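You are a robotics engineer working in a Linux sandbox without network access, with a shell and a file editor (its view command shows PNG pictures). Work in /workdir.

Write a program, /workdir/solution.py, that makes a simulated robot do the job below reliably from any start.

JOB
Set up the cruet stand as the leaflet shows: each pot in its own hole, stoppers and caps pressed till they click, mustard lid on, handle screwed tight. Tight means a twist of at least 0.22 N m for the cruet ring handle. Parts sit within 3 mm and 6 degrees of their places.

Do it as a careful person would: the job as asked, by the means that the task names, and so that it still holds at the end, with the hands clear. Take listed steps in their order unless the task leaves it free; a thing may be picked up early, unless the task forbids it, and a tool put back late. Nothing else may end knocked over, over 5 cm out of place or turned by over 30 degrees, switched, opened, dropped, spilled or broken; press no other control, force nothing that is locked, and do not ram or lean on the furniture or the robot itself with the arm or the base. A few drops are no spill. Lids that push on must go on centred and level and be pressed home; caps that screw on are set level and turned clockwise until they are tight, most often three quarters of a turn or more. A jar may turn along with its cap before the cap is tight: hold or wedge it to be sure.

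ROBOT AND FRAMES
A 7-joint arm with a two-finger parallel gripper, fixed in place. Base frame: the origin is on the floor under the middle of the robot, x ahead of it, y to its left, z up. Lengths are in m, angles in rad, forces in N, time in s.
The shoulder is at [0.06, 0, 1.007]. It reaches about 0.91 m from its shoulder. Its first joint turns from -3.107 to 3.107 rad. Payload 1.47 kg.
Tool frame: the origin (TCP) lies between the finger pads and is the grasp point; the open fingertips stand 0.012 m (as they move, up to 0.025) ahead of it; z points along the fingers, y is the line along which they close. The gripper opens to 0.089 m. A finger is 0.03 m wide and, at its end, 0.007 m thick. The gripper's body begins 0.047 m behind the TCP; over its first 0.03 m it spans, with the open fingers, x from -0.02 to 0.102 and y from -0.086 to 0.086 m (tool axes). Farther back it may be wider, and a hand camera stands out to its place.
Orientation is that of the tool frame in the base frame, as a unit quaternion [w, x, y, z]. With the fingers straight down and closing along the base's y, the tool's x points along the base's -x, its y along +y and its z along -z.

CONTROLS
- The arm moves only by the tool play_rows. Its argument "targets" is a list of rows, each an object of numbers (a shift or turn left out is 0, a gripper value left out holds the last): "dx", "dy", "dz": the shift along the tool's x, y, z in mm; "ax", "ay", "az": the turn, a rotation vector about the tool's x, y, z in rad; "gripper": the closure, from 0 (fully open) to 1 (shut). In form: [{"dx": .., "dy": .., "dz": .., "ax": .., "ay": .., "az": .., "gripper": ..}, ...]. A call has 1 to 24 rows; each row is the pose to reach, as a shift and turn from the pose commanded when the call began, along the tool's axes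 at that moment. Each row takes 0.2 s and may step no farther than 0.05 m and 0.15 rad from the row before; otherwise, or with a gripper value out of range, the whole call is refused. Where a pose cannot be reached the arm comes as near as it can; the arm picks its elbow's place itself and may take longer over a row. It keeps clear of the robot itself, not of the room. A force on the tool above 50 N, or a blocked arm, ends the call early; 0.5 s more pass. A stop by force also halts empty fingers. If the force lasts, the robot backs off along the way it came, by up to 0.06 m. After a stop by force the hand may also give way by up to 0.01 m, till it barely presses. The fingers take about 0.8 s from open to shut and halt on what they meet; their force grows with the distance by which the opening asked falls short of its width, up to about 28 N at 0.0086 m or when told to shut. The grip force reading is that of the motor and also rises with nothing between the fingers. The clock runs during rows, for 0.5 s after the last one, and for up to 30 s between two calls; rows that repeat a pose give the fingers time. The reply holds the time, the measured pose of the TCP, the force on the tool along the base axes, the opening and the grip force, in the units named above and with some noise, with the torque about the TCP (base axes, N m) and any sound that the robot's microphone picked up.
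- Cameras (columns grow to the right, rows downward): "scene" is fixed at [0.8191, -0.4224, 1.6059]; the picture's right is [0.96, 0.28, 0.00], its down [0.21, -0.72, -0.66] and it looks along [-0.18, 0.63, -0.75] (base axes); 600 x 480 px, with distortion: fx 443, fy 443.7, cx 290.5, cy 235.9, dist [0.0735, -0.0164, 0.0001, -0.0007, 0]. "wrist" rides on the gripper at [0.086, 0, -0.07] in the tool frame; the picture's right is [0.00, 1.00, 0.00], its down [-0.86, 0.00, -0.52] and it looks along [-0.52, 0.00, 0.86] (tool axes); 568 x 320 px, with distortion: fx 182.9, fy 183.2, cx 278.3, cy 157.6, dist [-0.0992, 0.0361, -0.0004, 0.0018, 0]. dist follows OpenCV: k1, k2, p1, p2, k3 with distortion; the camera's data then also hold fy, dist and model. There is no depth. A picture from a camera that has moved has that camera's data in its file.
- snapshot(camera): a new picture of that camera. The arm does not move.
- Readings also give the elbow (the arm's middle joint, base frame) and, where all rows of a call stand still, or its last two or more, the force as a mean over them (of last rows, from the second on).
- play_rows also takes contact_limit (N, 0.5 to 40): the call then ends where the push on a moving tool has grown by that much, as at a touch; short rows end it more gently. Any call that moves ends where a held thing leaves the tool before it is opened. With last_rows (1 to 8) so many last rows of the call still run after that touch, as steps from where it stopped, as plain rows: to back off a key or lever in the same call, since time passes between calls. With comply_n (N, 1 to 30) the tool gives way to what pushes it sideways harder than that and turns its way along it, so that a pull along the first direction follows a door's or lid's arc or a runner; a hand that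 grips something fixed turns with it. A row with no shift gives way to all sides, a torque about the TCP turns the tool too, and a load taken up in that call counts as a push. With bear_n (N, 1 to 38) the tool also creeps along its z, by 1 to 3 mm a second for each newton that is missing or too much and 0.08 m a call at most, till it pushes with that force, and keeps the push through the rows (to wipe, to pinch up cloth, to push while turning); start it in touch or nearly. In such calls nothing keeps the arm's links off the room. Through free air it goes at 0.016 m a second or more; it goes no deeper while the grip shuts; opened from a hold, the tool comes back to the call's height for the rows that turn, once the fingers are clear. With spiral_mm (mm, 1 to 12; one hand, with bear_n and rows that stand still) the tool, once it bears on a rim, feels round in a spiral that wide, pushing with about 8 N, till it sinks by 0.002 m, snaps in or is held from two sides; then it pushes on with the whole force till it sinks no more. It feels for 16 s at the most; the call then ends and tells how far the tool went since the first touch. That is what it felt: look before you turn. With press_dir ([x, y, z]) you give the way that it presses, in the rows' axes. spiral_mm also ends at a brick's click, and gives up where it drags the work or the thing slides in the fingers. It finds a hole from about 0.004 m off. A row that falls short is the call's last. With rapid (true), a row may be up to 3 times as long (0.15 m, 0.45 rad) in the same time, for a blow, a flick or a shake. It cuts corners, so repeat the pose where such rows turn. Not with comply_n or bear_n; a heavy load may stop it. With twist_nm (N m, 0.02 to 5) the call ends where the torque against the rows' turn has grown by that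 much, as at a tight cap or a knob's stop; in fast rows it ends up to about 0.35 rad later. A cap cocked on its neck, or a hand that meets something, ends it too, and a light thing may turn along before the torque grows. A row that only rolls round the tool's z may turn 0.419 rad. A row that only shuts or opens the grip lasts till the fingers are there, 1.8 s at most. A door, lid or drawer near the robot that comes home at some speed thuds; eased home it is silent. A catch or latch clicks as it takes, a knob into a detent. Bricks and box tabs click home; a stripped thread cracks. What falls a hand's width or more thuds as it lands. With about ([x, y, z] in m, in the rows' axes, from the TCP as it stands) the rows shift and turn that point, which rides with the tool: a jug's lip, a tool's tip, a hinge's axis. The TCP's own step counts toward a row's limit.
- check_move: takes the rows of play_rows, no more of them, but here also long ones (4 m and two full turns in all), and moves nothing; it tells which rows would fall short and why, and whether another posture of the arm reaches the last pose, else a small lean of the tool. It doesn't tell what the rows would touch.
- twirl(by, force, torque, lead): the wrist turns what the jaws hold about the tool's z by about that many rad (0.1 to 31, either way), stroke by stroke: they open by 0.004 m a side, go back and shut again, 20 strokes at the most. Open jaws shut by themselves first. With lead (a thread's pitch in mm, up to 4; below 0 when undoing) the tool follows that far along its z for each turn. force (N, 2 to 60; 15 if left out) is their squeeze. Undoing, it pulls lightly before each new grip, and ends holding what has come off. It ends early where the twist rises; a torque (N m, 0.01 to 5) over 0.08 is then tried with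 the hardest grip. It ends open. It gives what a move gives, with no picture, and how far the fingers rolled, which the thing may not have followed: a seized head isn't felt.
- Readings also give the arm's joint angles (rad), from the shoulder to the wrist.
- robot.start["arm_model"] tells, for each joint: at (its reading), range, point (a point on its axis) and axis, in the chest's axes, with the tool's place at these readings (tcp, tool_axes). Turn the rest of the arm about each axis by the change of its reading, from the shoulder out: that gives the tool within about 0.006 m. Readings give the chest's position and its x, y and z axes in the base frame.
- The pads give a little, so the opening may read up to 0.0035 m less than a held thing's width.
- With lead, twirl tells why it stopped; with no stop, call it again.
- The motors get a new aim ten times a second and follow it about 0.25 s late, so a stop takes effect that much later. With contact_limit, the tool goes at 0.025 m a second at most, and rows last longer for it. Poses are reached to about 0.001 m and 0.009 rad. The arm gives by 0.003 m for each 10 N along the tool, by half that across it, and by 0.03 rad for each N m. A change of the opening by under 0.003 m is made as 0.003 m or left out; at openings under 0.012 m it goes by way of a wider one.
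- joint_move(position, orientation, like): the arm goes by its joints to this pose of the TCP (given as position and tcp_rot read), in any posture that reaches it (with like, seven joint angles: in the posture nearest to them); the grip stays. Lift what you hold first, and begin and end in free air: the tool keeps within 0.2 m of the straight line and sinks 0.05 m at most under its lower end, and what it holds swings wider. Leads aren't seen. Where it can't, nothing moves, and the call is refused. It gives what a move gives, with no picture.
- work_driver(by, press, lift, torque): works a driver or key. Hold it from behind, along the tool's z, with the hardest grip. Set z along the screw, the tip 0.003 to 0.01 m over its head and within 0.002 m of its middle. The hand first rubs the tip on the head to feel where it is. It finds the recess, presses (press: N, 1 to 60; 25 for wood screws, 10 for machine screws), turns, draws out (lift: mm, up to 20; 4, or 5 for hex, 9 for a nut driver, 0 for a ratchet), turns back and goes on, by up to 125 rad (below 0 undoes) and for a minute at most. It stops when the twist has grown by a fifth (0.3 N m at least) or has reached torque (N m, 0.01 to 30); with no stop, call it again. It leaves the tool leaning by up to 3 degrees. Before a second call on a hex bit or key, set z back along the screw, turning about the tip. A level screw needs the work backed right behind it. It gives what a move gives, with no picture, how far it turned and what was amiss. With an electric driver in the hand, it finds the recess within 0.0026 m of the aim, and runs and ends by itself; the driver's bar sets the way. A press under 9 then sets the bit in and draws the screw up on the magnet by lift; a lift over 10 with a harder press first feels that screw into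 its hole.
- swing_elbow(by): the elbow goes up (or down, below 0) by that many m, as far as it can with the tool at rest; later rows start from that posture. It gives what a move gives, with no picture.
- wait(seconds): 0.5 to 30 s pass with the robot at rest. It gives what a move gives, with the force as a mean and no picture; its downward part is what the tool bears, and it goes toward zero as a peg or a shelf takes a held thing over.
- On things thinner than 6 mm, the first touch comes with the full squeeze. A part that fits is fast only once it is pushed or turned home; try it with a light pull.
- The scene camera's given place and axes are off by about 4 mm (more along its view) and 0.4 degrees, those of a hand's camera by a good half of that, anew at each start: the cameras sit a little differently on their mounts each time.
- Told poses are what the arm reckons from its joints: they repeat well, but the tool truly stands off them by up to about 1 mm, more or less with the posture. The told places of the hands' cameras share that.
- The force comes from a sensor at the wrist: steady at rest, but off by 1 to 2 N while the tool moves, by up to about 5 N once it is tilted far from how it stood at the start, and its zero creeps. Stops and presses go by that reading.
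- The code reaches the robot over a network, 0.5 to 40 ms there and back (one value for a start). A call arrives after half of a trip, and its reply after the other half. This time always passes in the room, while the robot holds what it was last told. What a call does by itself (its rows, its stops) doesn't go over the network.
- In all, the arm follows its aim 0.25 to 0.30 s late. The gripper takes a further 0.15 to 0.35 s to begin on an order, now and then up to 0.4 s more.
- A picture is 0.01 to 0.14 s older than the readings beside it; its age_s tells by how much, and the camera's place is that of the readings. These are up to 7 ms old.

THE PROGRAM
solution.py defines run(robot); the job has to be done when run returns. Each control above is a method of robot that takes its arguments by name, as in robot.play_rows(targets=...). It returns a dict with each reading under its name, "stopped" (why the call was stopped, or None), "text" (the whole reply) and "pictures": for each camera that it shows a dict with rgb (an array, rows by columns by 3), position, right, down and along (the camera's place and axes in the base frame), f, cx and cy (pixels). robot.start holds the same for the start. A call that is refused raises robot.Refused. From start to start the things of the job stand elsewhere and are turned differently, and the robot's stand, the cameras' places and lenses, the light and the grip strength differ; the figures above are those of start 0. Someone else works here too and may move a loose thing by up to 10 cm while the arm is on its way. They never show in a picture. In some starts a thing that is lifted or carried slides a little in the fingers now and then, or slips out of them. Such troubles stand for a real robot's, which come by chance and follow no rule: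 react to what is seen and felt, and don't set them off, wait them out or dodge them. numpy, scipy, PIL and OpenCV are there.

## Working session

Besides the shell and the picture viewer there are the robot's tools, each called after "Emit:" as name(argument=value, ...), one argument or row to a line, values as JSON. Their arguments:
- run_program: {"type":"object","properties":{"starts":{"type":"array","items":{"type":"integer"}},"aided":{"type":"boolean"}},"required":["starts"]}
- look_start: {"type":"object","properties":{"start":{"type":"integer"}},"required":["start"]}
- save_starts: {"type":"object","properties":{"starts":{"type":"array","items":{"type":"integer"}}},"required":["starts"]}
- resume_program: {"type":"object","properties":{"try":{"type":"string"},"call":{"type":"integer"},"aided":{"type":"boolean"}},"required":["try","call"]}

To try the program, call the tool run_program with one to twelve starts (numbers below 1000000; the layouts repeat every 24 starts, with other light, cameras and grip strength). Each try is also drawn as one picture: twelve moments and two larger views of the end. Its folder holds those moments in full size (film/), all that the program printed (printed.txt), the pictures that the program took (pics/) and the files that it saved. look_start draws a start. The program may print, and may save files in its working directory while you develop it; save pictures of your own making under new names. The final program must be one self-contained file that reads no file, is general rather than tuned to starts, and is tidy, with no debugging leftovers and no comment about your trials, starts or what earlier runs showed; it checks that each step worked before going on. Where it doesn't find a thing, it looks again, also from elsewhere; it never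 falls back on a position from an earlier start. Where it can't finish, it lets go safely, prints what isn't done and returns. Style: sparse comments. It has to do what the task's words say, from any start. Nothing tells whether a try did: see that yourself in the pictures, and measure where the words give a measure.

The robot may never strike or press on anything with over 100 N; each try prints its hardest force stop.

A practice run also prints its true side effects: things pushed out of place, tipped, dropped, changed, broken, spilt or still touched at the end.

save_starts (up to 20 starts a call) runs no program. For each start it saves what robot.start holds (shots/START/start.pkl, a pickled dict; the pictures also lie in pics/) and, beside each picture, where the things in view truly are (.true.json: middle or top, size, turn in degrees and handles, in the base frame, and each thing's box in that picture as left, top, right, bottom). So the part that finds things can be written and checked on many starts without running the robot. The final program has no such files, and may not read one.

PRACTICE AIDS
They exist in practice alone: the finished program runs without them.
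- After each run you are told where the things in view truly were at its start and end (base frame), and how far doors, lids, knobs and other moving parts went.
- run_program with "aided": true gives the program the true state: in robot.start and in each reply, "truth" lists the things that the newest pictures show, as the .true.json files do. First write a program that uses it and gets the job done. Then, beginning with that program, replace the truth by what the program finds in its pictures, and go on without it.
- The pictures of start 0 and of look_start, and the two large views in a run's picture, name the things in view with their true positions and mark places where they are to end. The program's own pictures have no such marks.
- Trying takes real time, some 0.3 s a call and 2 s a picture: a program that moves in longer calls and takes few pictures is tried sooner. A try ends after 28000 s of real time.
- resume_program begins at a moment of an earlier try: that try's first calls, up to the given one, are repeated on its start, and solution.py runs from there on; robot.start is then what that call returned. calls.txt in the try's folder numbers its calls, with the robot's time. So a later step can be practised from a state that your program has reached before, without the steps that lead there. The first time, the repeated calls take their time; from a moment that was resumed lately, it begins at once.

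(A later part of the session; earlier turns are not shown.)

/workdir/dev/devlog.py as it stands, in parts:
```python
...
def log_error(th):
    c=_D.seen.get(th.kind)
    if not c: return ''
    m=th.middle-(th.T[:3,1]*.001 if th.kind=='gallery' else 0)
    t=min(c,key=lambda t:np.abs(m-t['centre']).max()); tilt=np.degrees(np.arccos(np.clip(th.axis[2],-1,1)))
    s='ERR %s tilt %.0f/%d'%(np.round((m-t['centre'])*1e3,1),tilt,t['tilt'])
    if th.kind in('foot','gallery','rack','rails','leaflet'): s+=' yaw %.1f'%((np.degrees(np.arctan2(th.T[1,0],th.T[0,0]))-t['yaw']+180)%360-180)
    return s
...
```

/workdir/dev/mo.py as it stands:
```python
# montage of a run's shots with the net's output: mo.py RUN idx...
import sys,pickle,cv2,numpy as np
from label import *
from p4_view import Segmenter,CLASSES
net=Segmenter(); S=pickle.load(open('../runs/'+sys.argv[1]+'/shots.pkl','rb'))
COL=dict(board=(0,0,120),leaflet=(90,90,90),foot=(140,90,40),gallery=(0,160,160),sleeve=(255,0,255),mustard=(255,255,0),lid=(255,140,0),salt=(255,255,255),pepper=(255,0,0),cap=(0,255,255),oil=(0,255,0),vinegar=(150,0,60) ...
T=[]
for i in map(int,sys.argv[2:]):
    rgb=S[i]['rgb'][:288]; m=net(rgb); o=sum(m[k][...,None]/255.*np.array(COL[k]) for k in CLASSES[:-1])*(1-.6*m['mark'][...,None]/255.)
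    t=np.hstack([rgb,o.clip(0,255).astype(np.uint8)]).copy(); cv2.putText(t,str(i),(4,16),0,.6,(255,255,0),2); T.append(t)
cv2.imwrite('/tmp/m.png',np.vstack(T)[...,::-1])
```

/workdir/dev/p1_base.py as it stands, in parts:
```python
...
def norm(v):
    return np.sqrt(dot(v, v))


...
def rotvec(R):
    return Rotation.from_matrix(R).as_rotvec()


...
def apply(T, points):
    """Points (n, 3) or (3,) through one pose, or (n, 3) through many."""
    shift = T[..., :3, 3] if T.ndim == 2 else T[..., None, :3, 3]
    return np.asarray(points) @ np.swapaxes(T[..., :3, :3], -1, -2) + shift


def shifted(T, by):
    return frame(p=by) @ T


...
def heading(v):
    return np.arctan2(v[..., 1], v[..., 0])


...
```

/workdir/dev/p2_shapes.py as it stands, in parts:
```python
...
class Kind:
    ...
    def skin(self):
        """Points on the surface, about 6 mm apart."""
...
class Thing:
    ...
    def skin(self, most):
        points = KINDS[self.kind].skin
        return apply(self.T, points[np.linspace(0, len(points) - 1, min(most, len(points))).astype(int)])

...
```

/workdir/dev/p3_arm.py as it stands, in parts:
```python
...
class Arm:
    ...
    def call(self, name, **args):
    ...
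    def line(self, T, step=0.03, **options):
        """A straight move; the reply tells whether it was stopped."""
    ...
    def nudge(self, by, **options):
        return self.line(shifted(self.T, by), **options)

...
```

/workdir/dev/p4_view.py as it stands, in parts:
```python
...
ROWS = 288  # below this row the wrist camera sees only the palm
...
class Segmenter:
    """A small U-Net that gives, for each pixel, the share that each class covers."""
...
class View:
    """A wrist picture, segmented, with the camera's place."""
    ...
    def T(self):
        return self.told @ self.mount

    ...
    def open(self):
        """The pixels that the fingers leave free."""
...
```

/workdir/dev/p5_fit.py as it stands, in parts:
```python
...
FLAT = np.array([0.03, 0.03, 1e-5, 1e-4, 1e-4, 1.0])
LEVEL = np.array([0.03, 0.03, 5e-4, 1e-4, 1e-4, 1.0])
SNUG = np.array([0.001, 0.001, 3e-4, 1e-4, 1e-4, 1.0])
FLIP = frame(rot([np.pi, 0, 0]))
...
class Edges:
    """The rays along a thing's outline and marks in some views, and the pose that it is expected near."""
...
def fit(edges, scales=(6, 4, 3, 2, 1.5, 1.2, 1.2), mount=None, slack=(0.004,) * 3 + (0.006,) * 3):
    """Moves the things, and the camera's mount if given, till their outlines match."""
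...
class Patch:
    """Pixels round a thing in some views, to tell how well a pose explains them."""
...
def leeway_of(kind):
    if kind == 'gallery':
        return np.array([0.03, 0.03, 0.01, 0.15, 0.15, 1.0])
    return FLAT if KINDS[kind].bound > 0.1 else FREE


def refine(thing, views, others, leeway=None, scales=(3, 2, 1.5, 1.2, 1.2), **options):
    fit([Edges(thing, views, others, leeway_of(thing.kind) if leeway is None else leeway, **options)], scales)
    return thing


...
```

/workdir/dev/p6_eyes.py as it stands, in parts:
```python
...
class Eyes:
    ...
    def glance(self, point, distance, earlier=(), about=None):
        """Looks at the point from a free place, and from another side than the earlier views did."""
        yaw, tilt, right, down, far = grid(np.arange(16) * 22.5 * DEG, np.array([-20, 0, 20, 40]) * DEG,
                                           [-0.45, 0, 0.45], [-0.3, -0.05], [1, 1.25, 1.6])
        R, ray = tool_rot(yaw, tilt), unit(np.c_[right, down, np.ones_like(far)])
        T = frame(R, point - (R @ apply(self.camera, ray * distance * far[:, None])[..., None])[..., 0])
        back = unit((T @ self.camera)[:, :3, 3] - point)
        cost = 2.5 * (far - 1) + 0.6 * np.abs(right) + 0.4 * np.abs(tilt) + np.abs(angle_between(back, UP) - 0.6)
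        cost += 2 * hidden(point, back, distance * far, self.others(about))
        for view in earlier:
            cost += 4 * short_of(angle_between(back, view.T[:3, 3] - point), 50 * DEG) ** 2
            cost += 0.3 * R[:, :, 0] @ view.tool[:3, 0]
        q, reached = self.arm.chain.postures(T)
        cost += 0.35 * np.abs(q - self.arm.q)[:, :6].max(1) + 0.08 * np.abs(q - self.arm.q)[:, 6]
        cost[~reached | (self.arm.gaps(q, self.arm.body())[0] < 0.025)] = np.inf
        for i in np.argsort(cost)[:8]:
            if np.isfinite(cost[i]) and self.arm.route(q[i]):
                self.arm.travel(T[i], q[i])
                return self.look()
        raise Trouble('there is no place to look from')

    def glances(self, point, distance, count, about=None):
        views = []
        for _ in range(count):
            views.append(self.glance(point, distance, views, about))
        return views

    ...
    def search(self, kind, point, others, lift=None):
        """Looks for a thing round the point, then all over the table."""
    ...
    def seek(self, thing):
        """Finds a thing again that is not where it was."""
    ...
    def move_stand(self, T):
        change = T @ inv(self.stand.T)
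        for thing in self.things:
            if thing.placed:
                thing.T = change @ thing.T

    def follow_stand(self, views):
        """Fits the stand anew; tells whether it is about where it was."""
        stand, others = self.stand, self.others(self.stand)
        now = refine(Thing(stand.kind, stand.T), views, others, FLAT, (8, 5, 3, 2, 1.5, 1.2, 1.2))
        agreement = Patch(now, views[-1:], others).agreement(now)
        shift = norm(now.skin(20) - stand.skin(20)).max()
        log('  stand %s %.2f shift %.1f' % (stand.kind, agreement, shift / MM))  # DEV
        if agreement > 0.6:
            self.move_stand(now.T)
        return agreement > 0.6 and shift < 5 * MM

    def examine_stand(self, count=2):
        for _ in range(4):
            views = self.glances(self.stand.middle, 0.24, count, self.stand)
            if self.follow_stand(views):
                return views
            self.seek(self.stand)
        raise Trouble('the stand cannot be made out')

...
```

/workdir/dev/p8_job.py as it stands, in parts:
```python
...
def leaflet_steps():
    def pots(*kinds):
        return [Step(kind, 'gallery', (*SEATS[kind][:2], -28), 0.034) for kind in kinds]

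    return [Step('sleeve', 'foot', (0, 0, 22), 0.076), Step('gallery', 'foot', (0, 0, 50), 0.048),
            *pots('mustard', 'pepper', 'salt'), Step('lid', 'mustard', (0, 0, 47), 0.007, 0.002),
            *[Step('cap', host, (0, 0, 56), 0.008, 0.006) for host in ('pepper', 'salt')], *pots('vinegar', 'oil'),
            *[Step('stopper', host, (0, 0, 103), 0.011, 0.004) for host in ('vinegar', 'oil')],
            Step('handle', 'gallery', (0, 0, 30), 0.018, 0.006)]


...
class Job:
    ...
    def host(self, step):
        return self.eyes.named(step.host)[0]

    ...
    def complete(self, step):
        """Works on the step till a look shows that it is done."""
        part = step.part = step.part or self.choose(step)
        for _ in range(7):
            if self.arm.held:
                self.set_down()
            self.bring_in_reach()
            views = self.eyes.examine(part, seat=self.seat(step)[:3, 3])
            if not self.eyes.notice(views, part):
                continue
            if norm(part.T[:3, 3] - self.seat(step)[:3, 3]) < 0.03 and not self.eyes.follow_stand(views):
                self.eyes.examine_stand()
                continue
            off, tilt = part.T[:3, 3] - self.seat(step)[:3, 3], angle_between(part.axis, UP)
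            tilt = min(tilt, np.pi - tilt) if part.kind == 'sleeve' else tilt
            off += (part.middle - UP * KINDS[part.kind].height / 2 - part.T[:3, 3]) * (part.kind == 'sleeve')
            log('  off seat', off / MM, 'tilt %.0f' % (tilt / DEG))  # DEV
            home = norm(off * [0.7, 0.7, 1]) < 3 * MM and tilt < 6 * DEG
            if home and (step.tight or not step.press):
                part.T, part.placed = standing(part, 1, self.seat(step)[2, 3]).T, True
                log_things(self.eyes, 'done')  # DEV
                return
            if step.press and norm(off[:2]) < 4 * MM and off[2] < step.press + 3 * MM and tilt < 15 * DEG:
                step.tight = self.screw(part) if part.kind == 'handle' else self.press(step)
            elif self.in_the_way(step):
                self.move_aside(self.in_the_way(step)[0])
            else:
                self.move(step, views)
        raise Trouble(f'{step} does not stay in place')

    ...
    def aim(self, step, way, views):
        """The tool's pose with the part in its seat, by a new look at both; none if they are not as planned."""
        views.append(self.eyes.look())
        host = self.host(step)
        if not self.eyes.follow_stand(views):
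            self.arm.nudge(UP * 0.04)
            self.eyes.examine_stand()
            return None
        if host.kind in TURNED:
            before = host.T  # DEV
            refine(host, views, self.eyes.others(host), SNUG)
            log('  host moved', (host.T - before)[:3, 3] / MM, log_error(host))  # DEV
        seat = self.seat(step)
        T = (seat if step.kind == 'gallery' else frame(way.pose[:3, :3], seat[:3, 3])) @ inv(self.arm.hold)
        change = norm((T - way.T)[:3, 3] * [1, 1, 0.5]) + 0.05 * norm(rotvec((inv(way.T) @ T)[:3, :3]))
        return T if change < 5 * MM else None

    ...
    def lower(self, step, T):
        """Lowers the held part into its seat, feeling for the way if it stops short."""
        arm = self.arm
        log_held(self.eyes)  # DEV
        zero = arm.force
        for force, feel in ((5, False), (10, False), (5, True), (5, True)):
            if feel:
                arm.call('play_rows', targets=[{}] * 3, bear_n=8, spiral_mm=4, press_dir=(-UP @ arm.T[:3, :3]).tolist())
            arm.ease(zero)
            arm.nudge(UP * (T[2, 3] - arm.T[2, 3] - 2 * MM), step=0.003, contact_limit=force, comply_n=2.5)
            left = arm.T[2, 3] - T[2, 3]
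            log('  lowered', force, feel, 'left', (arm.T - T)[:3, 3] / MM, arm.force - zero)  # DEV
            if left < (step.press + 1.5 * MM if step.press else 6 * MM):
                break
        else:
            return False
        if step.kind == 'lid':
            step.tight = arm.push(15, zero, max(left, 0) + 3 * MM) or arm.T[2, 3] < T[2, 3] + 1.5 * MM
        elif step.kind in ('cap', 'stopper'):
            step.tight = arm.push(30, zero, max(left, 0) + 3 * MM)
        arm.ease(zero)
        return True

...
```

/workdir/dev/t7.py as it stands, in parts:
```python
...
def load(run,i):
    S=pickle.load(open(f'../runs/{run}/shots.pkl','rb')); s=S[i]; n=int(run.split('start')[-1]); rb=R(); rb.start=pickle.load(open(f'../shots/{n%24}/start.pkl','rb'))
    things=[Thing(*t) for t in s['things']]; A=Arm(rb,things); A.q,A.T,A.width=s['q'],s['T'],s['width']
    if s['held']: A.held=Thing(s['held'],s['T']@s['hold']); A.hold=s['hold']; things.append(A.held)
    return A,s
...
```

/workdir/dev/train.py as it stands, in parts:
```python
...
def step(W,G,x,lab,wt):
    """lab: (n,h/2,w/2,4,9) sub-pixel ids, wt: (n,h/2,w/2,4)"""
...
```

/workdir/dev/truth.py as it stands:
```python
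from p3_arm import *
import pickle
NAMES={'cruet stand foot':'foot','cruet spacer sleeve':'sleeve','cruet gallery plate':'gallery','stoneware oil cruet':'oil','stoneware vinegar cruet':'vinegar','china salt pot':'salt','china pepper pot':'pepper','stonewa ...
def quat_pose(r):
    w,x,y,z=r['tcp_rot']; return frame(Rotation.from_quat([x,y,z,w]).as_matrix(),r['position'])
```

View /tmp/m.png

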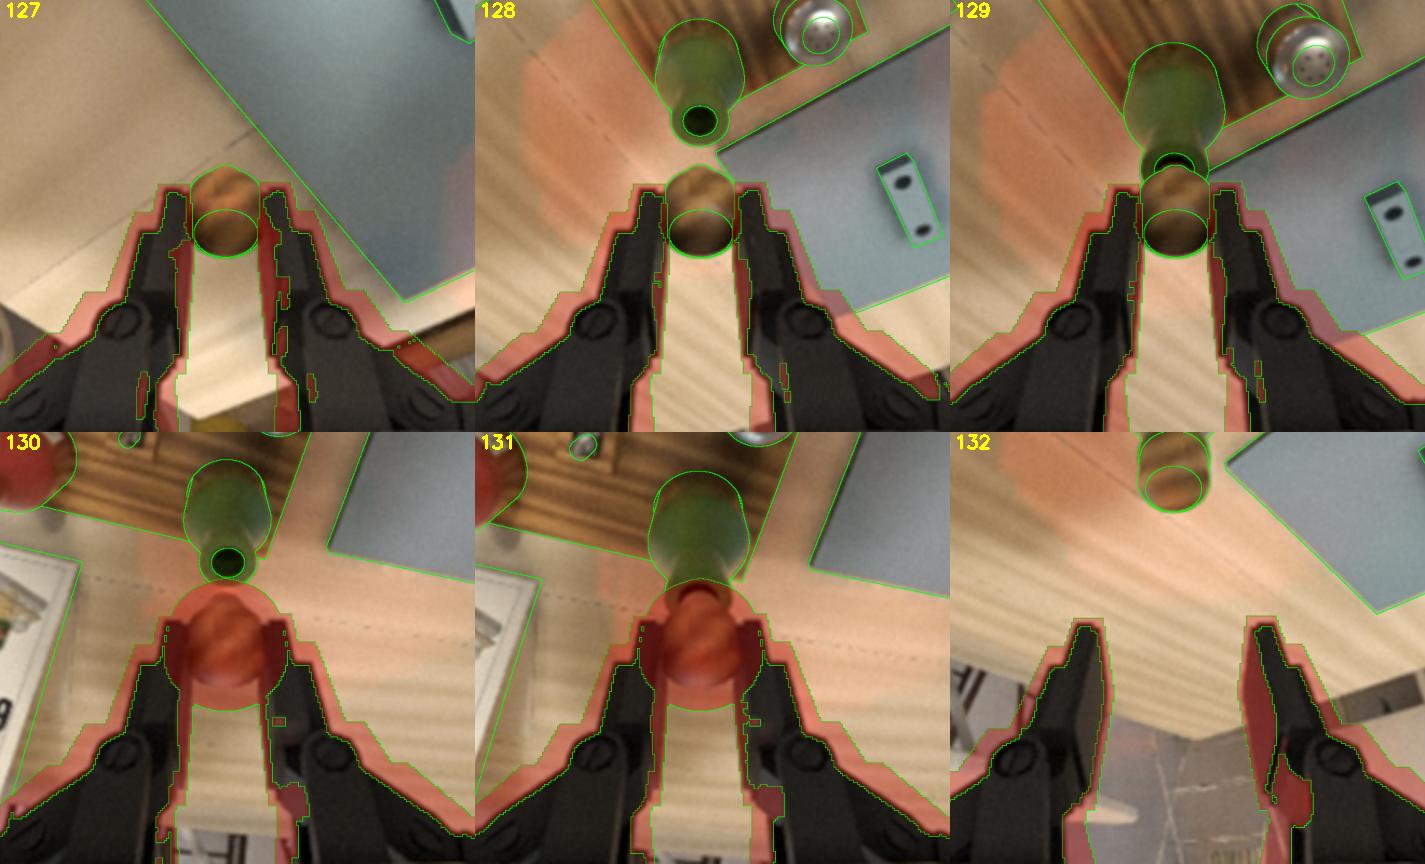

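```bash
cd /workdir/dev; export OPENBLAS_NUM_THREADS=1; python3 - <<'E'
import pickle,glob,re
from p5_fit import *
for r in sorted(glob.glob('../runs/02[34]_*')):
    try: F=pickle.load(open(r+'/fitted.pkl','rb'))
    except: continue
    L=open(r+'/log.txt').read(); m=re.search(r'\nmount \[(.*?)\] \[(.*?)\]',L); a=np.array((m[1]+' '+m[2]).split(),float); M=F['mount']; b=np.r_[M[:3,3],rotvec(M[:3,:3])]*1e3
    H=np.array([x.split() for x in re.findall(r'host moved .*? ERR \[(.*?)\]',L)],float)
    print(r[8:],(a-b).round(1),'host err rms',np.sqrt((H[:,:2]**2).sum(1).mean()).round(1) if len(H) else '',np.sqrt((H[:,:2]**2).sum(1).max()).round(1) if len(H) else '')
E
tail -2 ../nets/n8.log
```

```text
023_start145 [-0.8 -1.1  0.7 -1.7  3.9 -3.1] host err rms 2.3 4.6
023_start153 [-0.4 -0.2  0.3  0.1  2.5 -2.9] host err rms  
023_start157 [ 0.3 -0.9  0.6 -2.3 -0.3 -1.6] host err rms 1.0 1.2
023_start159 [-0.2 -0.7  0.5 -1.9  1.9 -2.1] host err rms 0.8 1.3
023_start162 [ 0.5  0.1  0.3  1.3 -1.5  1.6] host err rms 1.4 2.6
023_start163 [-0.  -1.9  0.6 -6.   0.5 -4.6] host err rms 1.4 2.3
023_start165 [ 1.4 -1.   0.8 -2.4 -4.2  0.2] host err rms 1.8 2.5
023_start167 [ 0.6 -1.1  0.5 -2.8 -3.4  5.4] host err rms 1.0 1.5
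024_start265 [ 1.6 -1.3  0.5 -2.8 -8.4 10.8] host err rms 1.3 1.8
024_start273 [ 0.8 -0.5  0.7 -0.1 -2.5 -2.8] host err rms 1.2 1.5
024_start277 [ 1.  -1.   0.6 -2.  -2.5 -1.5] host err rms 1.3 2.0
024_start279 [ 0.3 -0.5  0.7 -0.8  0.5 -4.1] host err rms 1.2 1.9
024_start282 [ 0.5 -0.2  0.2 -0.2 -1.2 -1. ] host err rms 1.4 2.1
024_start283 [ 1.2 -0.9  0.5 -1.8 -4.5  7.3] host err rms 1.7 3.3
024_start285 [ 0.7 -1.2  0.8 -3.  -2.1  2. ] host err rms 1.3 2.3
024_start287 [ 0.2 -1.5  0.8 -3.5 -1.   2.8] host err rms 1.3 2.1
188912 params 6483 pictures
500 loss 0.5405 edge 0.3547 53s
```

```bash
cd /workdir/dev; export OPENBLAS_NUM_THREADS=1; cat > t11.py <<'E'
# host fit error relative to held part, tool frame: t11.py NET RUN...
import pickle,sys
from p5_fit import *
from truth import NAMES
net=Segmenter(pickle.load(open(sys.argv[1],'rb')))
for r in sys.argv[2:]:
    S=pickle.load(open(r+'/shots.pkl','rb')); F=pickle.load(open(r+'/fitted.pkl','rb')); out=[]
    for i,s in enumerate(S):
        if s['held'] not in('stopper','cap','lid'): continue
        h=Thing(s['held'],s['T']@s['hold']); ths=[Thing(k,T,p) for k,T,p in s['things']]
        c=[t for t in ths if t.placed and t.kind in('oil','vinegar','salt','pepper','mustard') and norm((t.middle-h.middle)[:2])<.008]
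        tr=[t for t in s['truth'] if c and NAMES.get(t['name'])==c[0].kind]; th=[t for t in s['truth'] if NAMES.get(t['name'])==s['held'] and norm(h.middle-t['centre'])<.01]
        if not c or not tr or not th: continue
        R=s['T'][:3,:3]; R=rot(UP*heading(R[:,1]))@rot(-UP*np.pi/2); res=[]
        for mount in (s['mount'],F['mount']):
            v=View(s,net(s['rgb'][:ROWS]),s['T'],s['width'],mount); v.carried=[h]
            t=refine(Thing(c[0].kind,c[0].T),[v],[o for o in ths if o is not c[0]],SNUG*[3,3,1,1,1,1]); res.append(((t.middle-tr[0]['centre'])@R/MM)[:2].round(1))
        print(r[-3:],i,c[0].kind,'h %.0f'%((h.T[2,3]-c[0].at(KINDS[c[0].kind].height)[2])/MM),'host',*res,'held',((h.middle-th[0]['centre'])@R/MM).round(1),'tool',((s['T']-F['tools'][i])[:3,3]@R/MM).round(1))
E
python3 t11.py ../nets/n6.pkl ../runs/024_start283 ../runs/024_start265 ../runs/024_start285
```

```text
283 68 mustard h 40 host [-0.6  0.7] [-0.   0.2] held [2.  0.4 0.2] tool [-0.1  0.1 -0.1]
283 69 mustard h 8 host [3.3 0.6] [3.9 0.1] held [ 1.6  0.9 -0.8] tool [-0.1  0.2  0.2]
283 76 pepper h 40 host [-0.1  0.1] [-0.2 -0.1] held [ 1.3  0.7 -1.3] tool [ 0.2 -0.2 -0.1]
283 77 pepper h 8 host [7.4 0. ] [ 6.9 -0.2] held [ 0.2  1.2 -1.2] tool [-0.1  0.3  0.5]
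283 84 salt h 40 host [-1.3 -0.1] [-0.5 -0.6] held [ 1.1  0.4 -2.1] tool [-0.3 -0.6 -0.1]
283 85 salt h 8 host [-6.8  0.3] [-6.  -0.1] held [ 1.   0.1 -2.1] tool [ 0.1 -0.1  0.1]
283 120 vinegar h 40 host [-1.1  1.3] [-0.4  0.8] held [ 1.3  0.7 -1.4] tool [ 0.3 -0.4 -0.6]
283 121 vinegar h 8 host [0.5 1. ] [1.3 0.5] held [-0.3  0.7 -0.6] tool [ 0.  -0.2  0.4]
283 128 oil h 40 host [-3.2 -0.5] [-2.6 -1. ] held [ 0.1  1.2 -1. ] tool [-1.7 -0.7  0.1]
283 129 oil h 7 host [-1.1  0.5] [-0.3 -0.1] held [ 0.   1.  -1.5] tool [-0.2 -0.  -0.7]
283 130 oil h 40 host [-1.5  0.6] [-0.9  0. ] held [ 0.4  1.  -2. ] tool [ 0.1 -0.1 -0.3]
283 131 oil h 8 host [-2.   0.3] [-1.4 -0.2] held [-0.1 -0.  -1.7] tool [ 0.2 -0.1  0.2]
265 77 mustard h 41 host [-1.7  0.3] [-0.9  0.1] held [-1.6 -0.6 -0.2] tool [-0.9  0.   0.6]
265 78 mustard h 8 host [-0.7  0.5] [0.2 0.2] held [-1.1 -0.2 -0.4] tool [-0.4 -0.3  0.4]
265 85 pepper h 40 host [-0.5  0.4] [0.6 0.2] held [ 0.1  0.4 -0.8] tool [0.1 0.2 0.4]
265 86 pepper h 8 host [6.3 0.6] [6.7 0.5] held [ 0.2  0.3 -0.6] tool [-0.5 -0.2  0.7]
265 93 salt h 40 host [-1.5 -0.4] [-0.5 -0.6] held [ 0.8 -1.5 -1.9] tool [ 0.2 -0.1 -0. ]
265 94 salt h 8 host [-1.3 -0.4] [-0.8 -0.7] held [ 0.3 -1.  -1.6] tool [ 0.2 -0.   0.1]
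265 117 vinegar h 41 host [-1.6  0.6] [-0.7  0.4] held [ 0.6  0.3 -2.2] tool [-0.7  0.1  0.1]
265 118 vinegar h 10 host [-1.2  0.6] [0.1 0.4] held [ 0.2  0.  -1. ] tool [-0.1  0.1  0.4]
265 125 oil h 40 host [-0.4 -0.2] [ 0.5 -0.5] held [ 0.5 -0.2 -1.7] tool [ 0.   0.1 -0. ]
265 126 oil h 9 host [-0.  -0.1] [ 1.1 -0.6] held [ 0.5 -0.2 -2. ] tool [ 0.4  0.3 -0.2]
285 94 mustard h 41 host [-1.  -0.2] [-0.4 -0.5] held [-0.2 -0.7 -0.5] tool [-0.6  0.2  0.4]
285 95 mustard h 8 host [-0.1 -0.2] [ 0.7 -0.5] held [ 0.2 -1.5  0.1] tool [-0.3 -0.1  0. ]
285 102 pepper h 40 host [-0.5  0. ] [ 0.2 -0.3] held [ 0.5 -0.4 -1.6] tool [-0.1 -0.1 -0.1]
285 103 pepper h 9 host [3.2 0.4] [3.  0.2] held [ 1.  -0.8 -1.1] tool [ 0.1 -0.1  0.2]
285 110 salt h 40 host [-2.2  0.1] [-1.4 -0.2] held [-1.2 -0.8 -1.7] tool [-0.5 -0.   0. ]
285 111 salt h 9 host [-3.6  0. ] [-3.2 -0.3] held [-1.  -0.8 -1.3] tool [-0.2  0.5  0.1]
285 134 vinegar h 40 host [ 0.2 -0.4] [ 1.  -0.7] held [ 0.4 -0.8 -0.6] tool [-0.3 -0.2  0.4]
285 135 vinegar h 8 host [-0.9 -0.2] [ 0.1 -0.6] held [ 0.5 -0.5 -1.2] tool [-0.6 -0.3  0.1]
285 142 oil h 40 host [-1.4  0.8] [-0.6  0.5] held [ 0.  -0.  -0.6] tool [ 0.1 -0.  -0.4]
285 143 oil h 8 host [0.1 1.4] [0.6 1.2] held [-0.3  0.3 -1.1] tool [ 0.2  0.  -0.6]
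```

```bash
cd /workdir/dev; python3 - <<'E'
import re
def sub(f,a,b):
    s=open(f).read(); assert s.count(a)==1,(f,a,s.count(a)); open(f,'w').write(s.replace(a,b))
sub('p5_fit.py',"SNUG = np.array(","STILL = np.array([3e-4, 3e-4, 1e-5, 1e-4, 1e-4, 0.002])\nSNUG = np.array(")
sub('p6_eyes.py','''        """Fits the stand anew; tells whether it is about where it was."""
        stand, others = self.stand, self.others(self.stand)
        now = refine(Thing(stand.kind, stand.T), views, others, FLAT, (8, 5, 3, 2, 1.5, 1.2, 1.2))
        agreement = Patch(now, views[-1:], others).agreement(now)
        shift = norm(now.skin(20) - stand.skin(20)).max()
        log('  stand %s %.2f shift %.1f' % (stand.kind, agreement, shift / MM))  # DEV
        if agreement > 0.6:
            self.move_stand(now.T)
        return agreement > 0.6 and shift < 5 * MM

    def examine_stand(self, count=2):
        for _ in range(4):
            views = self.glances(self.stand.middle, 0.24, count, self.stand)
            if self.follow_stand(views):
                return views
            self.seek(self.stand)
''','''        """Fits the stand anew; gives how far it has moved, which is infinite if it is not there."""
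        stand, others = self.stand, self.others(self.stand)
        still = refine(Thing(stand.kind, stand.T), views, others, STILL)
        free = refine(Thing(stand.kind, stand.T), views, others, FLAT, (8, 5, 3, 2, 1.5, 1.2, 1.2))
        agreement = Patch(free, views[-1:], others).agreement
        now = free if agreement(free) > agreement(still) + 0.04 else still
        shift = norm(now.skin(20) - stand.skin(20)).max()
        log('  stand %s %.2f %.2f shift %.1f' % (stand.kind, agreement(still), agreement(free), shift / MM), log_error(now))  # DEV
        if agreement(now) < 0.6:
            return np.inf
        self.move_stand(now.T)
        return shift

    def examine_stand(self, count=2):
        for _ in range(5):
            views = self.glances(self.stand.middle, 0.24, count, self.stand)
            shift = self.follow_stand(views)
            if shift < 5 * MM:
                return views
            if shift == np.inf:
                self.seek(self.stand)
''')
sub('p6_eyes.py',"[-0.45, 0, 0.45], [-0.3, -0.05], [1, 1.25, 1.6])","[-0.45, 0, 0.45], [-0.6, -0.45] if self.arm.held else [-0.3, -0.05],\n                                           [1, 1.25, 1.6])")
sub('p8_job.py',"< 0.03 and not self.eyes.follow_stand(views):","< 0.03 and self.eyes.follow_stand(views) > 5 * MM:")
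sub('p8_job.py',"        if not self.eyes.follow_stand(views):\n            self.arm.nudge","        if self.eyes.follow_stand(views) > 5 * MM:\n            self.arm.nudge")
sub('p8_job.py',"        if host.kind in TURNED:\n","        if host.kind in TURNED and len(views) == 1:  # from lower down the held part hides it\n")
sub('p8_job.py','''        for force, feel in ((5, False), (10, False), (5, True), (5, True)):
            if feel:
                arm.call('play_rows', targets=[{}] * 3, bear_n=8, spiral_mm=4, press_dir=(-UP @ arm.T[:3, :3]).tolist())
''','''        for force, feel in ((5, 0), (10, 0), (5, 4), (5, 6)):
            if feel:
                if norm((arm.T - T)[:2, 3]) > MM and left > step.entry - 4 * MM:
                    arm.nudge(UP * 2 * MM)
                    arm.line(shifted(T, UP * (left + MM)), contact_limit=3)
                arm.call('play_rows', targets=[{}] * 3, bear_n=8, spiral_mm=feel, press_dir=(-UP @ arm.T[:3, :3]).tolist())
''')
sub('p8_job.py',"            if left < (step.press + 1.5 * MM if step.press else 6 * MM):","            if left < ((step.press + step.entry) / 2 if step.press else 6 * MM):")
E
grep -n "press" p8_job.py | head -30; tail -1 ../nets/n8.log
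```

```text
12:    press: float = 0.0  # how far above the seat it may stay till it is pressed or screwed down
85:        with contextlib.suppress(Trouble):
130:            if home and (step.tight or not step.press):
134:            if step.press and norm(off[:2]) < 4 * MM and off[2] < step.press + 3 * MM and tilt < 15 * DEG:
135:                step.tight = self.screw(part) if part.kind == 'handle' else self.press(step)
160:        plan = self.planner.plan(part, seats, step.entry + 0.04, 2 if step.press else 1)
260:            way = self.planner.placing(self.seats(step), (0, 2.5 * MM), step.entry + 0.04, 2 if step.press else 1)
287:                arm.call('play_rows', targets=[{}] * 3, bear_n=8, spiral_mm=feel, press_dir=(-UP @ arm.T[:3, :3]).tolist())
292:            if left < ((step.press + step.entry) / 2 if step.press else 6 * MM):
303:    def press(self, step):
309:            raise Trouble(f'{step} cannot be reached to press it')
310:        log_way('press', ways[0])  # DEV
317:        arm.push(45, zero, step.press + 3 * MM)
385:        with contextlib.suppress(*MISHAPS):
1500 loss 0.5818 edge 0.3628 166s
```

```bash
cd /workdir/dev; cat > ed.py <<'E'
def sub(f,a,b):
    s=open(f).read(); assert s.count(a)==1,(f,a,s.count(a)); open(f,'w').write(s.replace(a,b))
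E
python3 - <<'E'
from ed import sub
sub('p8_job.py',"((step.press + step.entry) / 2 if step.press else 6 * MM)","(step.press + 1.5 * MM if step.press else 6 * MM)")
sub('p8_job.py',"(0, 0, 30), 0.018, 0.006)","(0, 0, 30), 0.018, 0.008)")
sub('p8_job.py',"if norm((arm.T - T)[:2, 3]) > MM and left > step.entry - 4 * MM:","if norm((arm.T - T)[:2, 3]) > MM:")
E
cd ../runs; awk '/===== the handle/{f=1} f' 024_start277/log.txt | awk '/grasp lean 0 tilt 0/{f=1} /turned/{print; exit} f' | cut -c1-210 | sed "s/'contact_limit'/cl/; s/play_rows/pr/" | tail -62;  awk '/turned/{f=1} f' 024_start277/log.txt | grep -v '^    \.' | tail -22 | cut -c1-160
```

```text
    . 683 958.8 wait {'seconds': 0.5} [0.4927, 0.2491, 0.9308] [-0.3, 0.4, -0.3] 0.0084
    . 684 959.8 wait {'seconds': 0.5} [0.4927, 0.2491, 0.9308] [-0.4, 0.4, -0.3] 0.0084
    . 685 960.8 wait {'seconds': 0.5} [0.4927, 0.2491, 0.9308] [-0.4, 0.4, -0.3] 0.0084
    . 686 962.2 pr {'twist_nm': 0.15, 'n': 4, 'to': [np.float64(0.723)]} [0.493, 0.2494, 0.9307] [1.5, 3.2, -0.1] 0.0084
    . 687 963.7 pr {'n': 1, 'to': [0.155]} [0.4922, 0.2486, 0.9307] [-0.5, -0.3, -0.3] 0.0756
    . 688 966.1 pr {'n': 9, 'to': [-3.142]} [0.4925, 0.249, 0.9311] [-0.1, -0.2, -0.4] 0.0756
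    . 689 967.8 pr {'n': 1, 'to': [1.0]} [0.4932, 0.2489, 0.931] [2.1, 1.0, -0.2] 0.0084
    . 690 971.6 pr {'twist_nm': 0.15, 'n': 16, 'to': [np.float64(3.126)]} [0.4934, 0.2486, 0.9303] [2.9, 0.3, -0.1] 0.0084
    . 691 973.1 pr {'n': 1, 'to': [0.155]} [0.4925, 0.2488, 0.931] [-0.5, 0.1, -0.5] 0.0748
    . 692 975.5 pr {'n': 9, 'to': [-3.142]} [0.4921, 0.2487, 0.9307] [-0.6, -0.2, -0.3] 0.0748
    . 693 977.2 pr {'n': 1, 'to': [1.0]} [0.493, 0.249, 0.9307] [1.8, 1.3, -0.3] 0.0084
    . 694 981.0 pr {'twist_nm': 0.15, 'n': 16, 'to': [np.float64(3.133)]} [0.4934, 0.2486, 0.9302] [3.0, 1.5, -0.5] 0.0084
    . 695 982.6 pr {'n': 1, 'to': [0.155]} [0.4924, 0.2489, 0.931] [-0.5, -0.3, -0.2] 0.0752
    . 696 984.9 pr {'n': 9, 'to': [-3.142]} [0.4927, 0.2486, 0.9304] [-0.5, -0.3, -0.4] 0.0752
    . 697 986.7 pr {'n': 1, 'to': [1.0]} [0.4933, 0.2488, 0.931] [1.7, 1.2, -0.1] 0.0084
    . 698 990.4 pr {'twist_nm': 0.15, 'n': 16, 'to': [np.float64(3.135)]} [0.4934, 0.2484, 0.9304] [2.7, 1.0, -0.3] 0.0084
    . 699 992.0 pr {'n': 1, 'to': [0.155]} [0.4928, 0.2485, 0.9305] [-0.3, 0.0, -0.5] 0.0752
    . 700 994.3 pr {'n': 9, 'to': [-3.142]} [0.4931, 0.2482, 0.9309] [-0.3, -0.4, -0.1] 0.0752
    . 701 996.1 pr {'n': 1, 'to': [1.0]} [0.4932, 0.2489, 0.9308] [0.6, 0.2, -0.2] 0.0084
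    . 702 999.8 pr {'twist_nm': 0.15, 'n': 16, 'to': [np.float64(3.138)]} [0.4933, 0.2489, 0.9304] [3.4, 0.9, -0.2] 0.0084
    . 703 1001.8 pr {'n': 1, 'to': [0.155]} [0.4931, 0.2492, 0.9303] [-0.5, -0.3, -0.2] 0.0748
    . 704 1004.2 pr {'n': 9, 'to': [-3.142]} [0.4923, 0.2486, 0.9311] [0.0, -0.7, -0.4] 0.0748
    . 705 1005.7 pr {'n': 1, 'to': [1.0]} [0.4933, 0.2487, 0.931] [1.7, 1.1, 0.0] 0.0084
    . 706 1009.5 pr {'twist_nm': 0.15, 'n': 16, 'to': [np.float64(3.14)]} [0.4932, 0.2489, 0.9304] [1.9, 1.5, -0.2] 0.0084
    . 707 1011.0 pr {'n': 1, 'to': [0.155]} [0.4923, 0.2488, 0.9312] [-0.5, -0.2, -0.5] 0.0756
    . 708 1013.4 pr {'n': 9, 'to': [-3.142]} [0.4927, 0.2491, 0.9304] [0.0, -0.1, -0.2] 0.0756
    . 709 1014.9 pr {'n': 1, 'to': [1.0]} [0.4932, 0.2491, 0.9307] [1.8, 1.3, -0.3] 0.0084
    . 710 1018.7 pr {'twist_nm': 0.15, 'n': 16, 'to': [np.float64(3.14)]} [0.4935, 0.2487, 0.9302] [3.3, 1.3, -0.4] 0.0084
    . 711 1020.2 pr {'n': 1, 'to': [0.155]} [0.4929, 0.2488, 0.9311] [-0.2, -0.3, -0.3] 0.0748
    . 712 1022.6 pr {'n': 9, 'to': [-3.142]} [0.493, 0.2487, 0.9305] [-0.3, -0.1, -0.6] 0.0748
    . 713 1024.6 pr {'n': 1, 'to': [1.0]} [0.4933, 0.2491, 0.9308] [0.9, 0.9, -0.6] 0.0084
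    . 714 1028.3 pr {'twist_nm': 0.15, 'n': 16, 'to': [np.float64(3.14)]} [0.4936, 0.2484, 0.93] [3.1, 1.2, -0.4] 0.0084
    . 715 1030.1 pr {'n': 1, 'to': [0.155]} [0.4931, 0.2492, 0.931] [-0.6, -0.1, -0.4] 0.0748
    . 716 1032.5 pr {'n': 9, 'to': [-3.142]} [0.4926, 0.2488, 0.9311] [-0.8, -0.2, -0.2] 0.0748
    . 717 1034.1 pr {'n': 1, 'to': [1.0]} [0.4932, 0.2492, 0.9308] [1.5, 1.1, -0.3] 0.008
    . 718 1037.7 pr {'twist_nm': 0.15, 'n': 16, 'to': [np.float64(3.14)]} [0.4934, 0.2488, 0.9303] [-0.5, 0.5, -0.5] 0.008 stopped in row 16: the torque grew by the amount asked; the commanded pose is no
    . 719 1038.6 pr {'n': 2, 'to': [0.04]} [0.4934, 0.2488, 0.9303] [-0.3, -0.6, -0.5] 0.008
    . 720 1039.6 wait {'seconds': 0.5} [0.4934, 0.2488, 0.9303] [-0.3, -0.5, -0.3] 0.008
    . 721 1040.6 wait {'seconds': 0.5} [0.4934, 0.2488, 0.9303] [-0.2, -0.5, -0.5] 0.008
    . 722 1041.7 wait {'seconds': 0.5} [0.4934, 0.2488, 0.9303] [-0.4, -0.8, -0.2] 0.008
  twist 0.19
    . 723 1042.6 pr {'n': 2, 'to': [0.04]} [0.4934, 0.2488, 0.9303] [-0.5, -0.3, -0.5] 0.008
    . 724 1043.6 wait {'seconds': 0.5} [0.4934, 0.2488, 0.9303] [-0.4, -0.3, -0.5] 0.008
    . 725 1044.6 wait {'seconds': 0.5} [0.4934, 0.2488, 0.9303] [-0.1, -0.3, -0.5] 0.008
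    . 726 1045.7 wait {'seconds': 0.5} [0.4934, 0.2488, 0.9303] [-0.2, -0.4, -0.5] 0.008
  twist 0.07
    . 727 1046.6 pr {'n': 2, 'to': [0.04]} [0.4934, 0.2488, 0.9303] [-0.2, -0.6, -0.4] 0.008
    . 728 1047.6 wait {'seconds': 0.5} [0.4934, 0.2488, 0.9303] [-0.5, -0.2, -0.4] 0.008
    . 729 1048.6 wait {'seconds': 0.5} [0.4934, 0.2488, 0.9303] [-0.3, -0.8, 0.0] 0.008
    . 730 1049.7 wait {'seconds': 0.5} [0.4934, 0.2488, 0.9303] [-0.7, -0.3, -0.4] 0.008
  twist 0.37
    . 731 1050.6 pr {'n': 2, 'to': [0.04]} [0.4934, 0.2488, 0.9303] [-0.2, -1.0, -0.3] 0.008
    . 732 1051.6 wait {'seconds': 0.5} [0.4934, 0.2488, 0.9303] [-0.6, -0.4, -0.4] 0.008
    . 733 1052.6 wait {'seconds': 0.5} [0.4934, 0.2488, 0.9303] [-0.8, -0.3, -0.4] 0.008
    . 734 1053.7 wait {'seconds': 0.5} [0.4933, 0.2488, 0.9303] [-0.4, -1.0, 0.1] 0.008
  twist 0.48
    . 735 1054.6 pr {'n': 2, 'to': [0.04]} [0.4933, 0.2488, 0.9303] [-0.3, -1.1, -0.4] 0.0084
    . 736 1055.6 wait {'seconds': 0.5} [0.4933, 0.2488, 0.9303] [-0.7, -0.8, -0.4] 0.008
    . 737 1056.6 wait {'seconds': 0.5} [0.4933, 0.2488, 0.9303] [-0.3, -1.4, 0.1] 0.008
    . 738 1057.7 wait {'seconds': 0.5} [0.4933, 0.2488, 0.9303] [-0.4, -0.7, -0.3] 0.008
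  twist 0.57
  turned 4.05
  find handle []
  find handle []
  find handle []
TROUBLE the handle is nowhere to be seen 
  examine handle 0.51 lead 0.34 [0.37 0.38] ERR [ 1.1 -0.4 -0.8] tilt 0/0
  stand gallery 0.87 shift 0.8
  off seat [ 1.924  0.157 -0.21 ] tilt 0
  stand gallery 0.85 shift 0.5
  inspect sleeve [[0.0, 0.0], [0.0, 0.0], [0.0, 0.0]]
  inspect gallery [[0.42, 0.86], [0.58, 0.95], [0.45, 0.79]]
  inspect mustard [[0.2, 0.73], [0.27, 0.31], [0.22, 0.2]]
  inspect pepper [[0.18, 0.65], [0.15, 0.55], [0.23, 0.73]]
  inspect salt [[0.17, 0.55], [0.18, 0.7], [0.08, 0.08]]
  inspect lid [[0.77, 0.83], [0.78, 0.9], [0.57, 0.87]]
  inspect cap [[0.7, 0.69], [0.75, 0.82], [0.72, 0.88]]
  inspect cap [[0.73, 0.82], [0.53, 0.72], [0.67, 0.9]]
  inspect vinegar [[0.48, 0.92], [0.68, 0.76], [0.75, 0.8]]
  inspect oil [[0.67, 0.87], [0.42, 0.83], [0.33, 0.88]]
  inspect stopper [[0.8, 0.82], [0.8, 0.29], [0.8, 0.87]]
  inspect stopper [[0.8, 0.75], [0.15, 0.27], [0.22, 0.12]]
  inspect handle [[0.98, 0.18], [0.95, 0.3], [0.97, 0.24]]
END, cpu 111
```

```bash
cd /workdir/runs/024_start277; ls; ls film | head -20; head -5 calls.txt; tail -3 calls.txt; du -sh /workdir/runs /workdir/data; df -h /workdir | tail -1; tail -1 /workdir/nets/n8.log
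```

```text
calls.txt
film
film.png
fitted.pkl
log.txt
pics
printed.txt
shots.pkl
solution.py
00_0s.png
01_63s.png
02_97s.png
03_166s.png
04_237s.png
05_328s.png
06_457s.png
07_630s.png
08_822s.png
09_1015s.png
10_1188s.png
11_1341s.png
1 1.2 s play_rows
2 2.6 s joint_move
3 2.6 s snapshot
4 4.8 s joint_move
5 4.9 s snapshot
916 1338.3 s snapshot
917 1340.6 s joint_move
918 1340.6 s snapshot
6.8G	/workdir/runs
1.6G	/workdir/data
/dev/vda        252G   12G   70G  15% /
1500 loss 0.5818 edge 0.3628 166s
```

View /workdir/runs/024_start277/film.png

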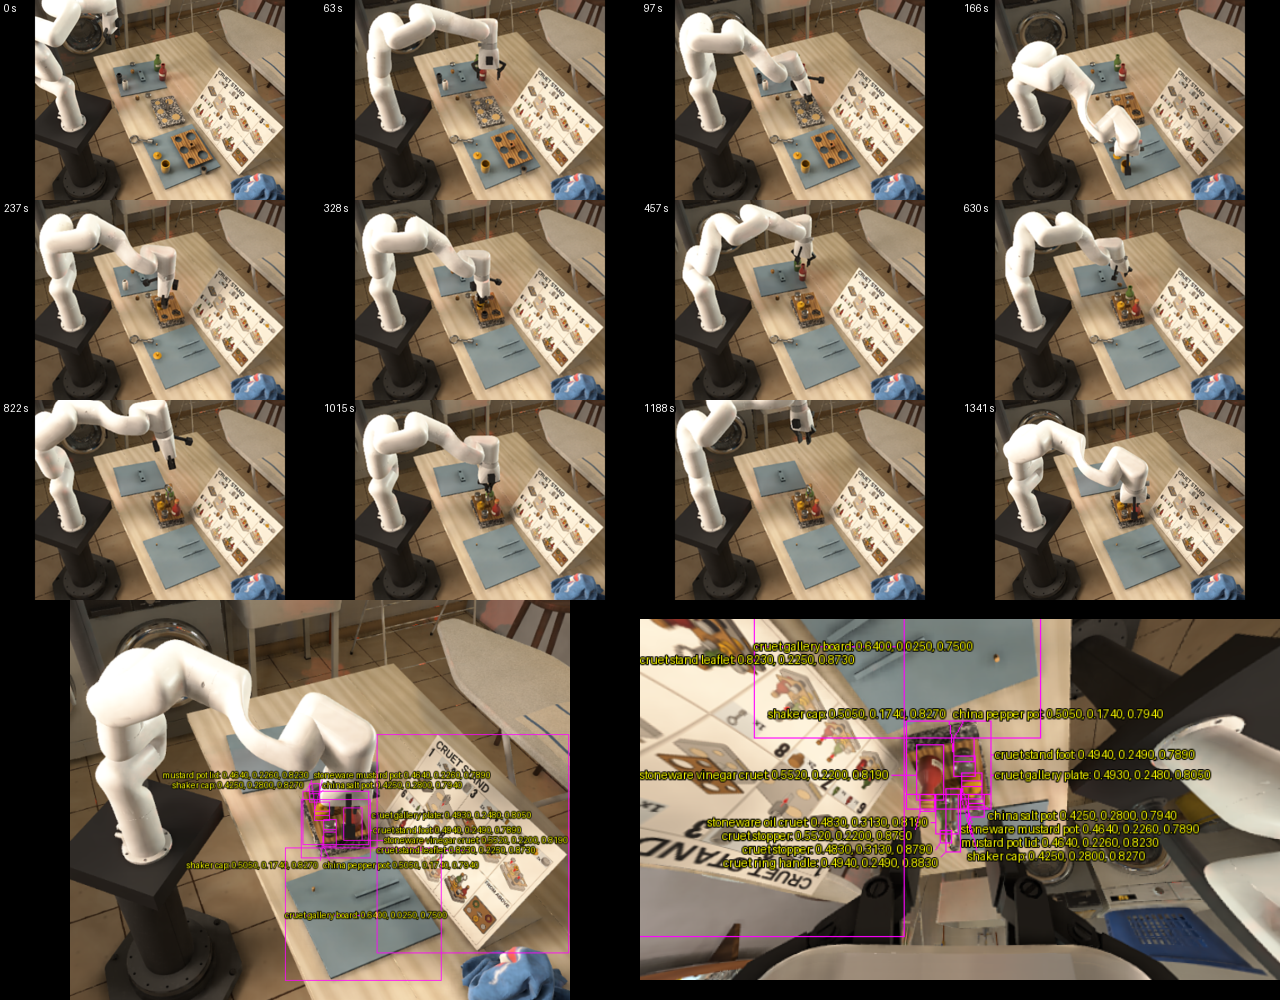

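```bash
while pgrep -f train.py >/dev/null; do sleep 10; done; tail -2 /workdir/nets/n8.log
```

```text
Still running in the background as job /tmp/bash_jobs.1000/e8552f67df1b (pid 9319).
```

```bash
sleep 575; tail -1 /workdir/nets/n8.log
```

```text
20000 loss 0.5150 edge 0.3464 1986s
```

```bash
sleep 575; tail -1 /workdir/nets/n8.log
```

```text
24500 loss 0.4395 edge 0.3244 2545s
```

```bash
sleep 575; tail -1 /workdir/nets/n8.log
```

```text
29000 loss 0.3742 edge 0.3033 3152s
```

```bash
tail -1 /workdir/nets/n8.log; timeout 560 bash -c 'while pgrep -f "python3.* [t]rain.py" >/dev/null; do sleep 5; done'; tail -1 /workdir/nets/n8.log; pgrep -af train.py
```

```text
36000 loss 0.2959 edge 0.2751 3998s
36000 loss 0.2959 edge 0.2751 3998s
```

```bash
cd /workdir/dev; export OPENBLAS_NUM_THREADS=1; cp ../nets/n8.pkl ../nets/current.pkl; cat > t12.py <<'E'
# calibration variants against the label fit
import pickle,sys,glob
from p5_fit import *
net=Segmenter(pickle.load(open(sys.argv[1],'rb'))); out={}
for r in sys.argv[2:]:
    S=pickle.load(open(r+'/shots.pkl','rb')); F=pickle.load(open(r+'/fitted.pkl','rb'))
    n=next(i for i,s in enumerate(S) if np.abs(s['mount']-np.eye(4)).max()>1e-9)
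    if n>14: continue
    maps=[net(s['rgb'][:ROWS]) for s in S[:n]]; M=F['mount']
    for name in('foot','foot+sweep','all'):
        mount=np.eye(4); V=[View(s,m,s['T'],s['width'],mount) for s,m in zip(S,maps)]; ths=[Thing(k,T.copy(),p) for k,T,p in S[n-1]['things']]
        oth=lambda t:[o for o in ths if o is not t]; foot=[t for t in ths if t.kind=='foot'][0]
        for sc in((6,4,3,2),(2,1.5,1.2,1.2)):
            E=[Edges(foot,V[8:] if name=='foot' else V,oth(foot),FLAT)]
            if name=='all': E+=[Edges(t,V,oth(t),leeway_of(t.kind)) for t in ths if t.kind in('gallery','rack','rails')]
            fit(E,sc,mount)
        D=inv(M)@mount; P=np.array([[0,-.03,.15],[0,0,.11]]); e=(apply(D,P)-P)/MM
        out.setdefault(name,[]).append(np.r_[D[:3,3]/MM,rotvec(D[:3,:3])/MM,e[0]])
for k,v in out.items(): print(k,len(v),'mean',np.mean(v,0).round(1),'sd',np.std(v,0).round(1))
E
python3 t12.py ../nets/n8.pkl ../runs/02[34]_* & python3 mo.py 024_start279 128 131 133 134 138; wait
```

```text
foot 16 mean [ 0.4 -0.9  0.5 -2.  -0.9  0.2  0.2 -0.6  0.6] sd [0.6 0.5 0.2 1.4 2.6 3.5 0.3 0.3 0.2]
foot+sweep 16 mean [-0.1 -0.5  0.6 -0.5  0.8  0.1  0.1 -0.4  0.6] sd [0.4 0.3 0.2 0.8 1.1 1.  0.2 0.2 0.2]
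all 16 mean [ 0.2 -0.2  0.7  0.2 -0.  -0.   0.2 -0.3  0.7] sd [0.3 0.2 0.2 0.5 0.7 0.5 0.2 0.1 0.2]
```

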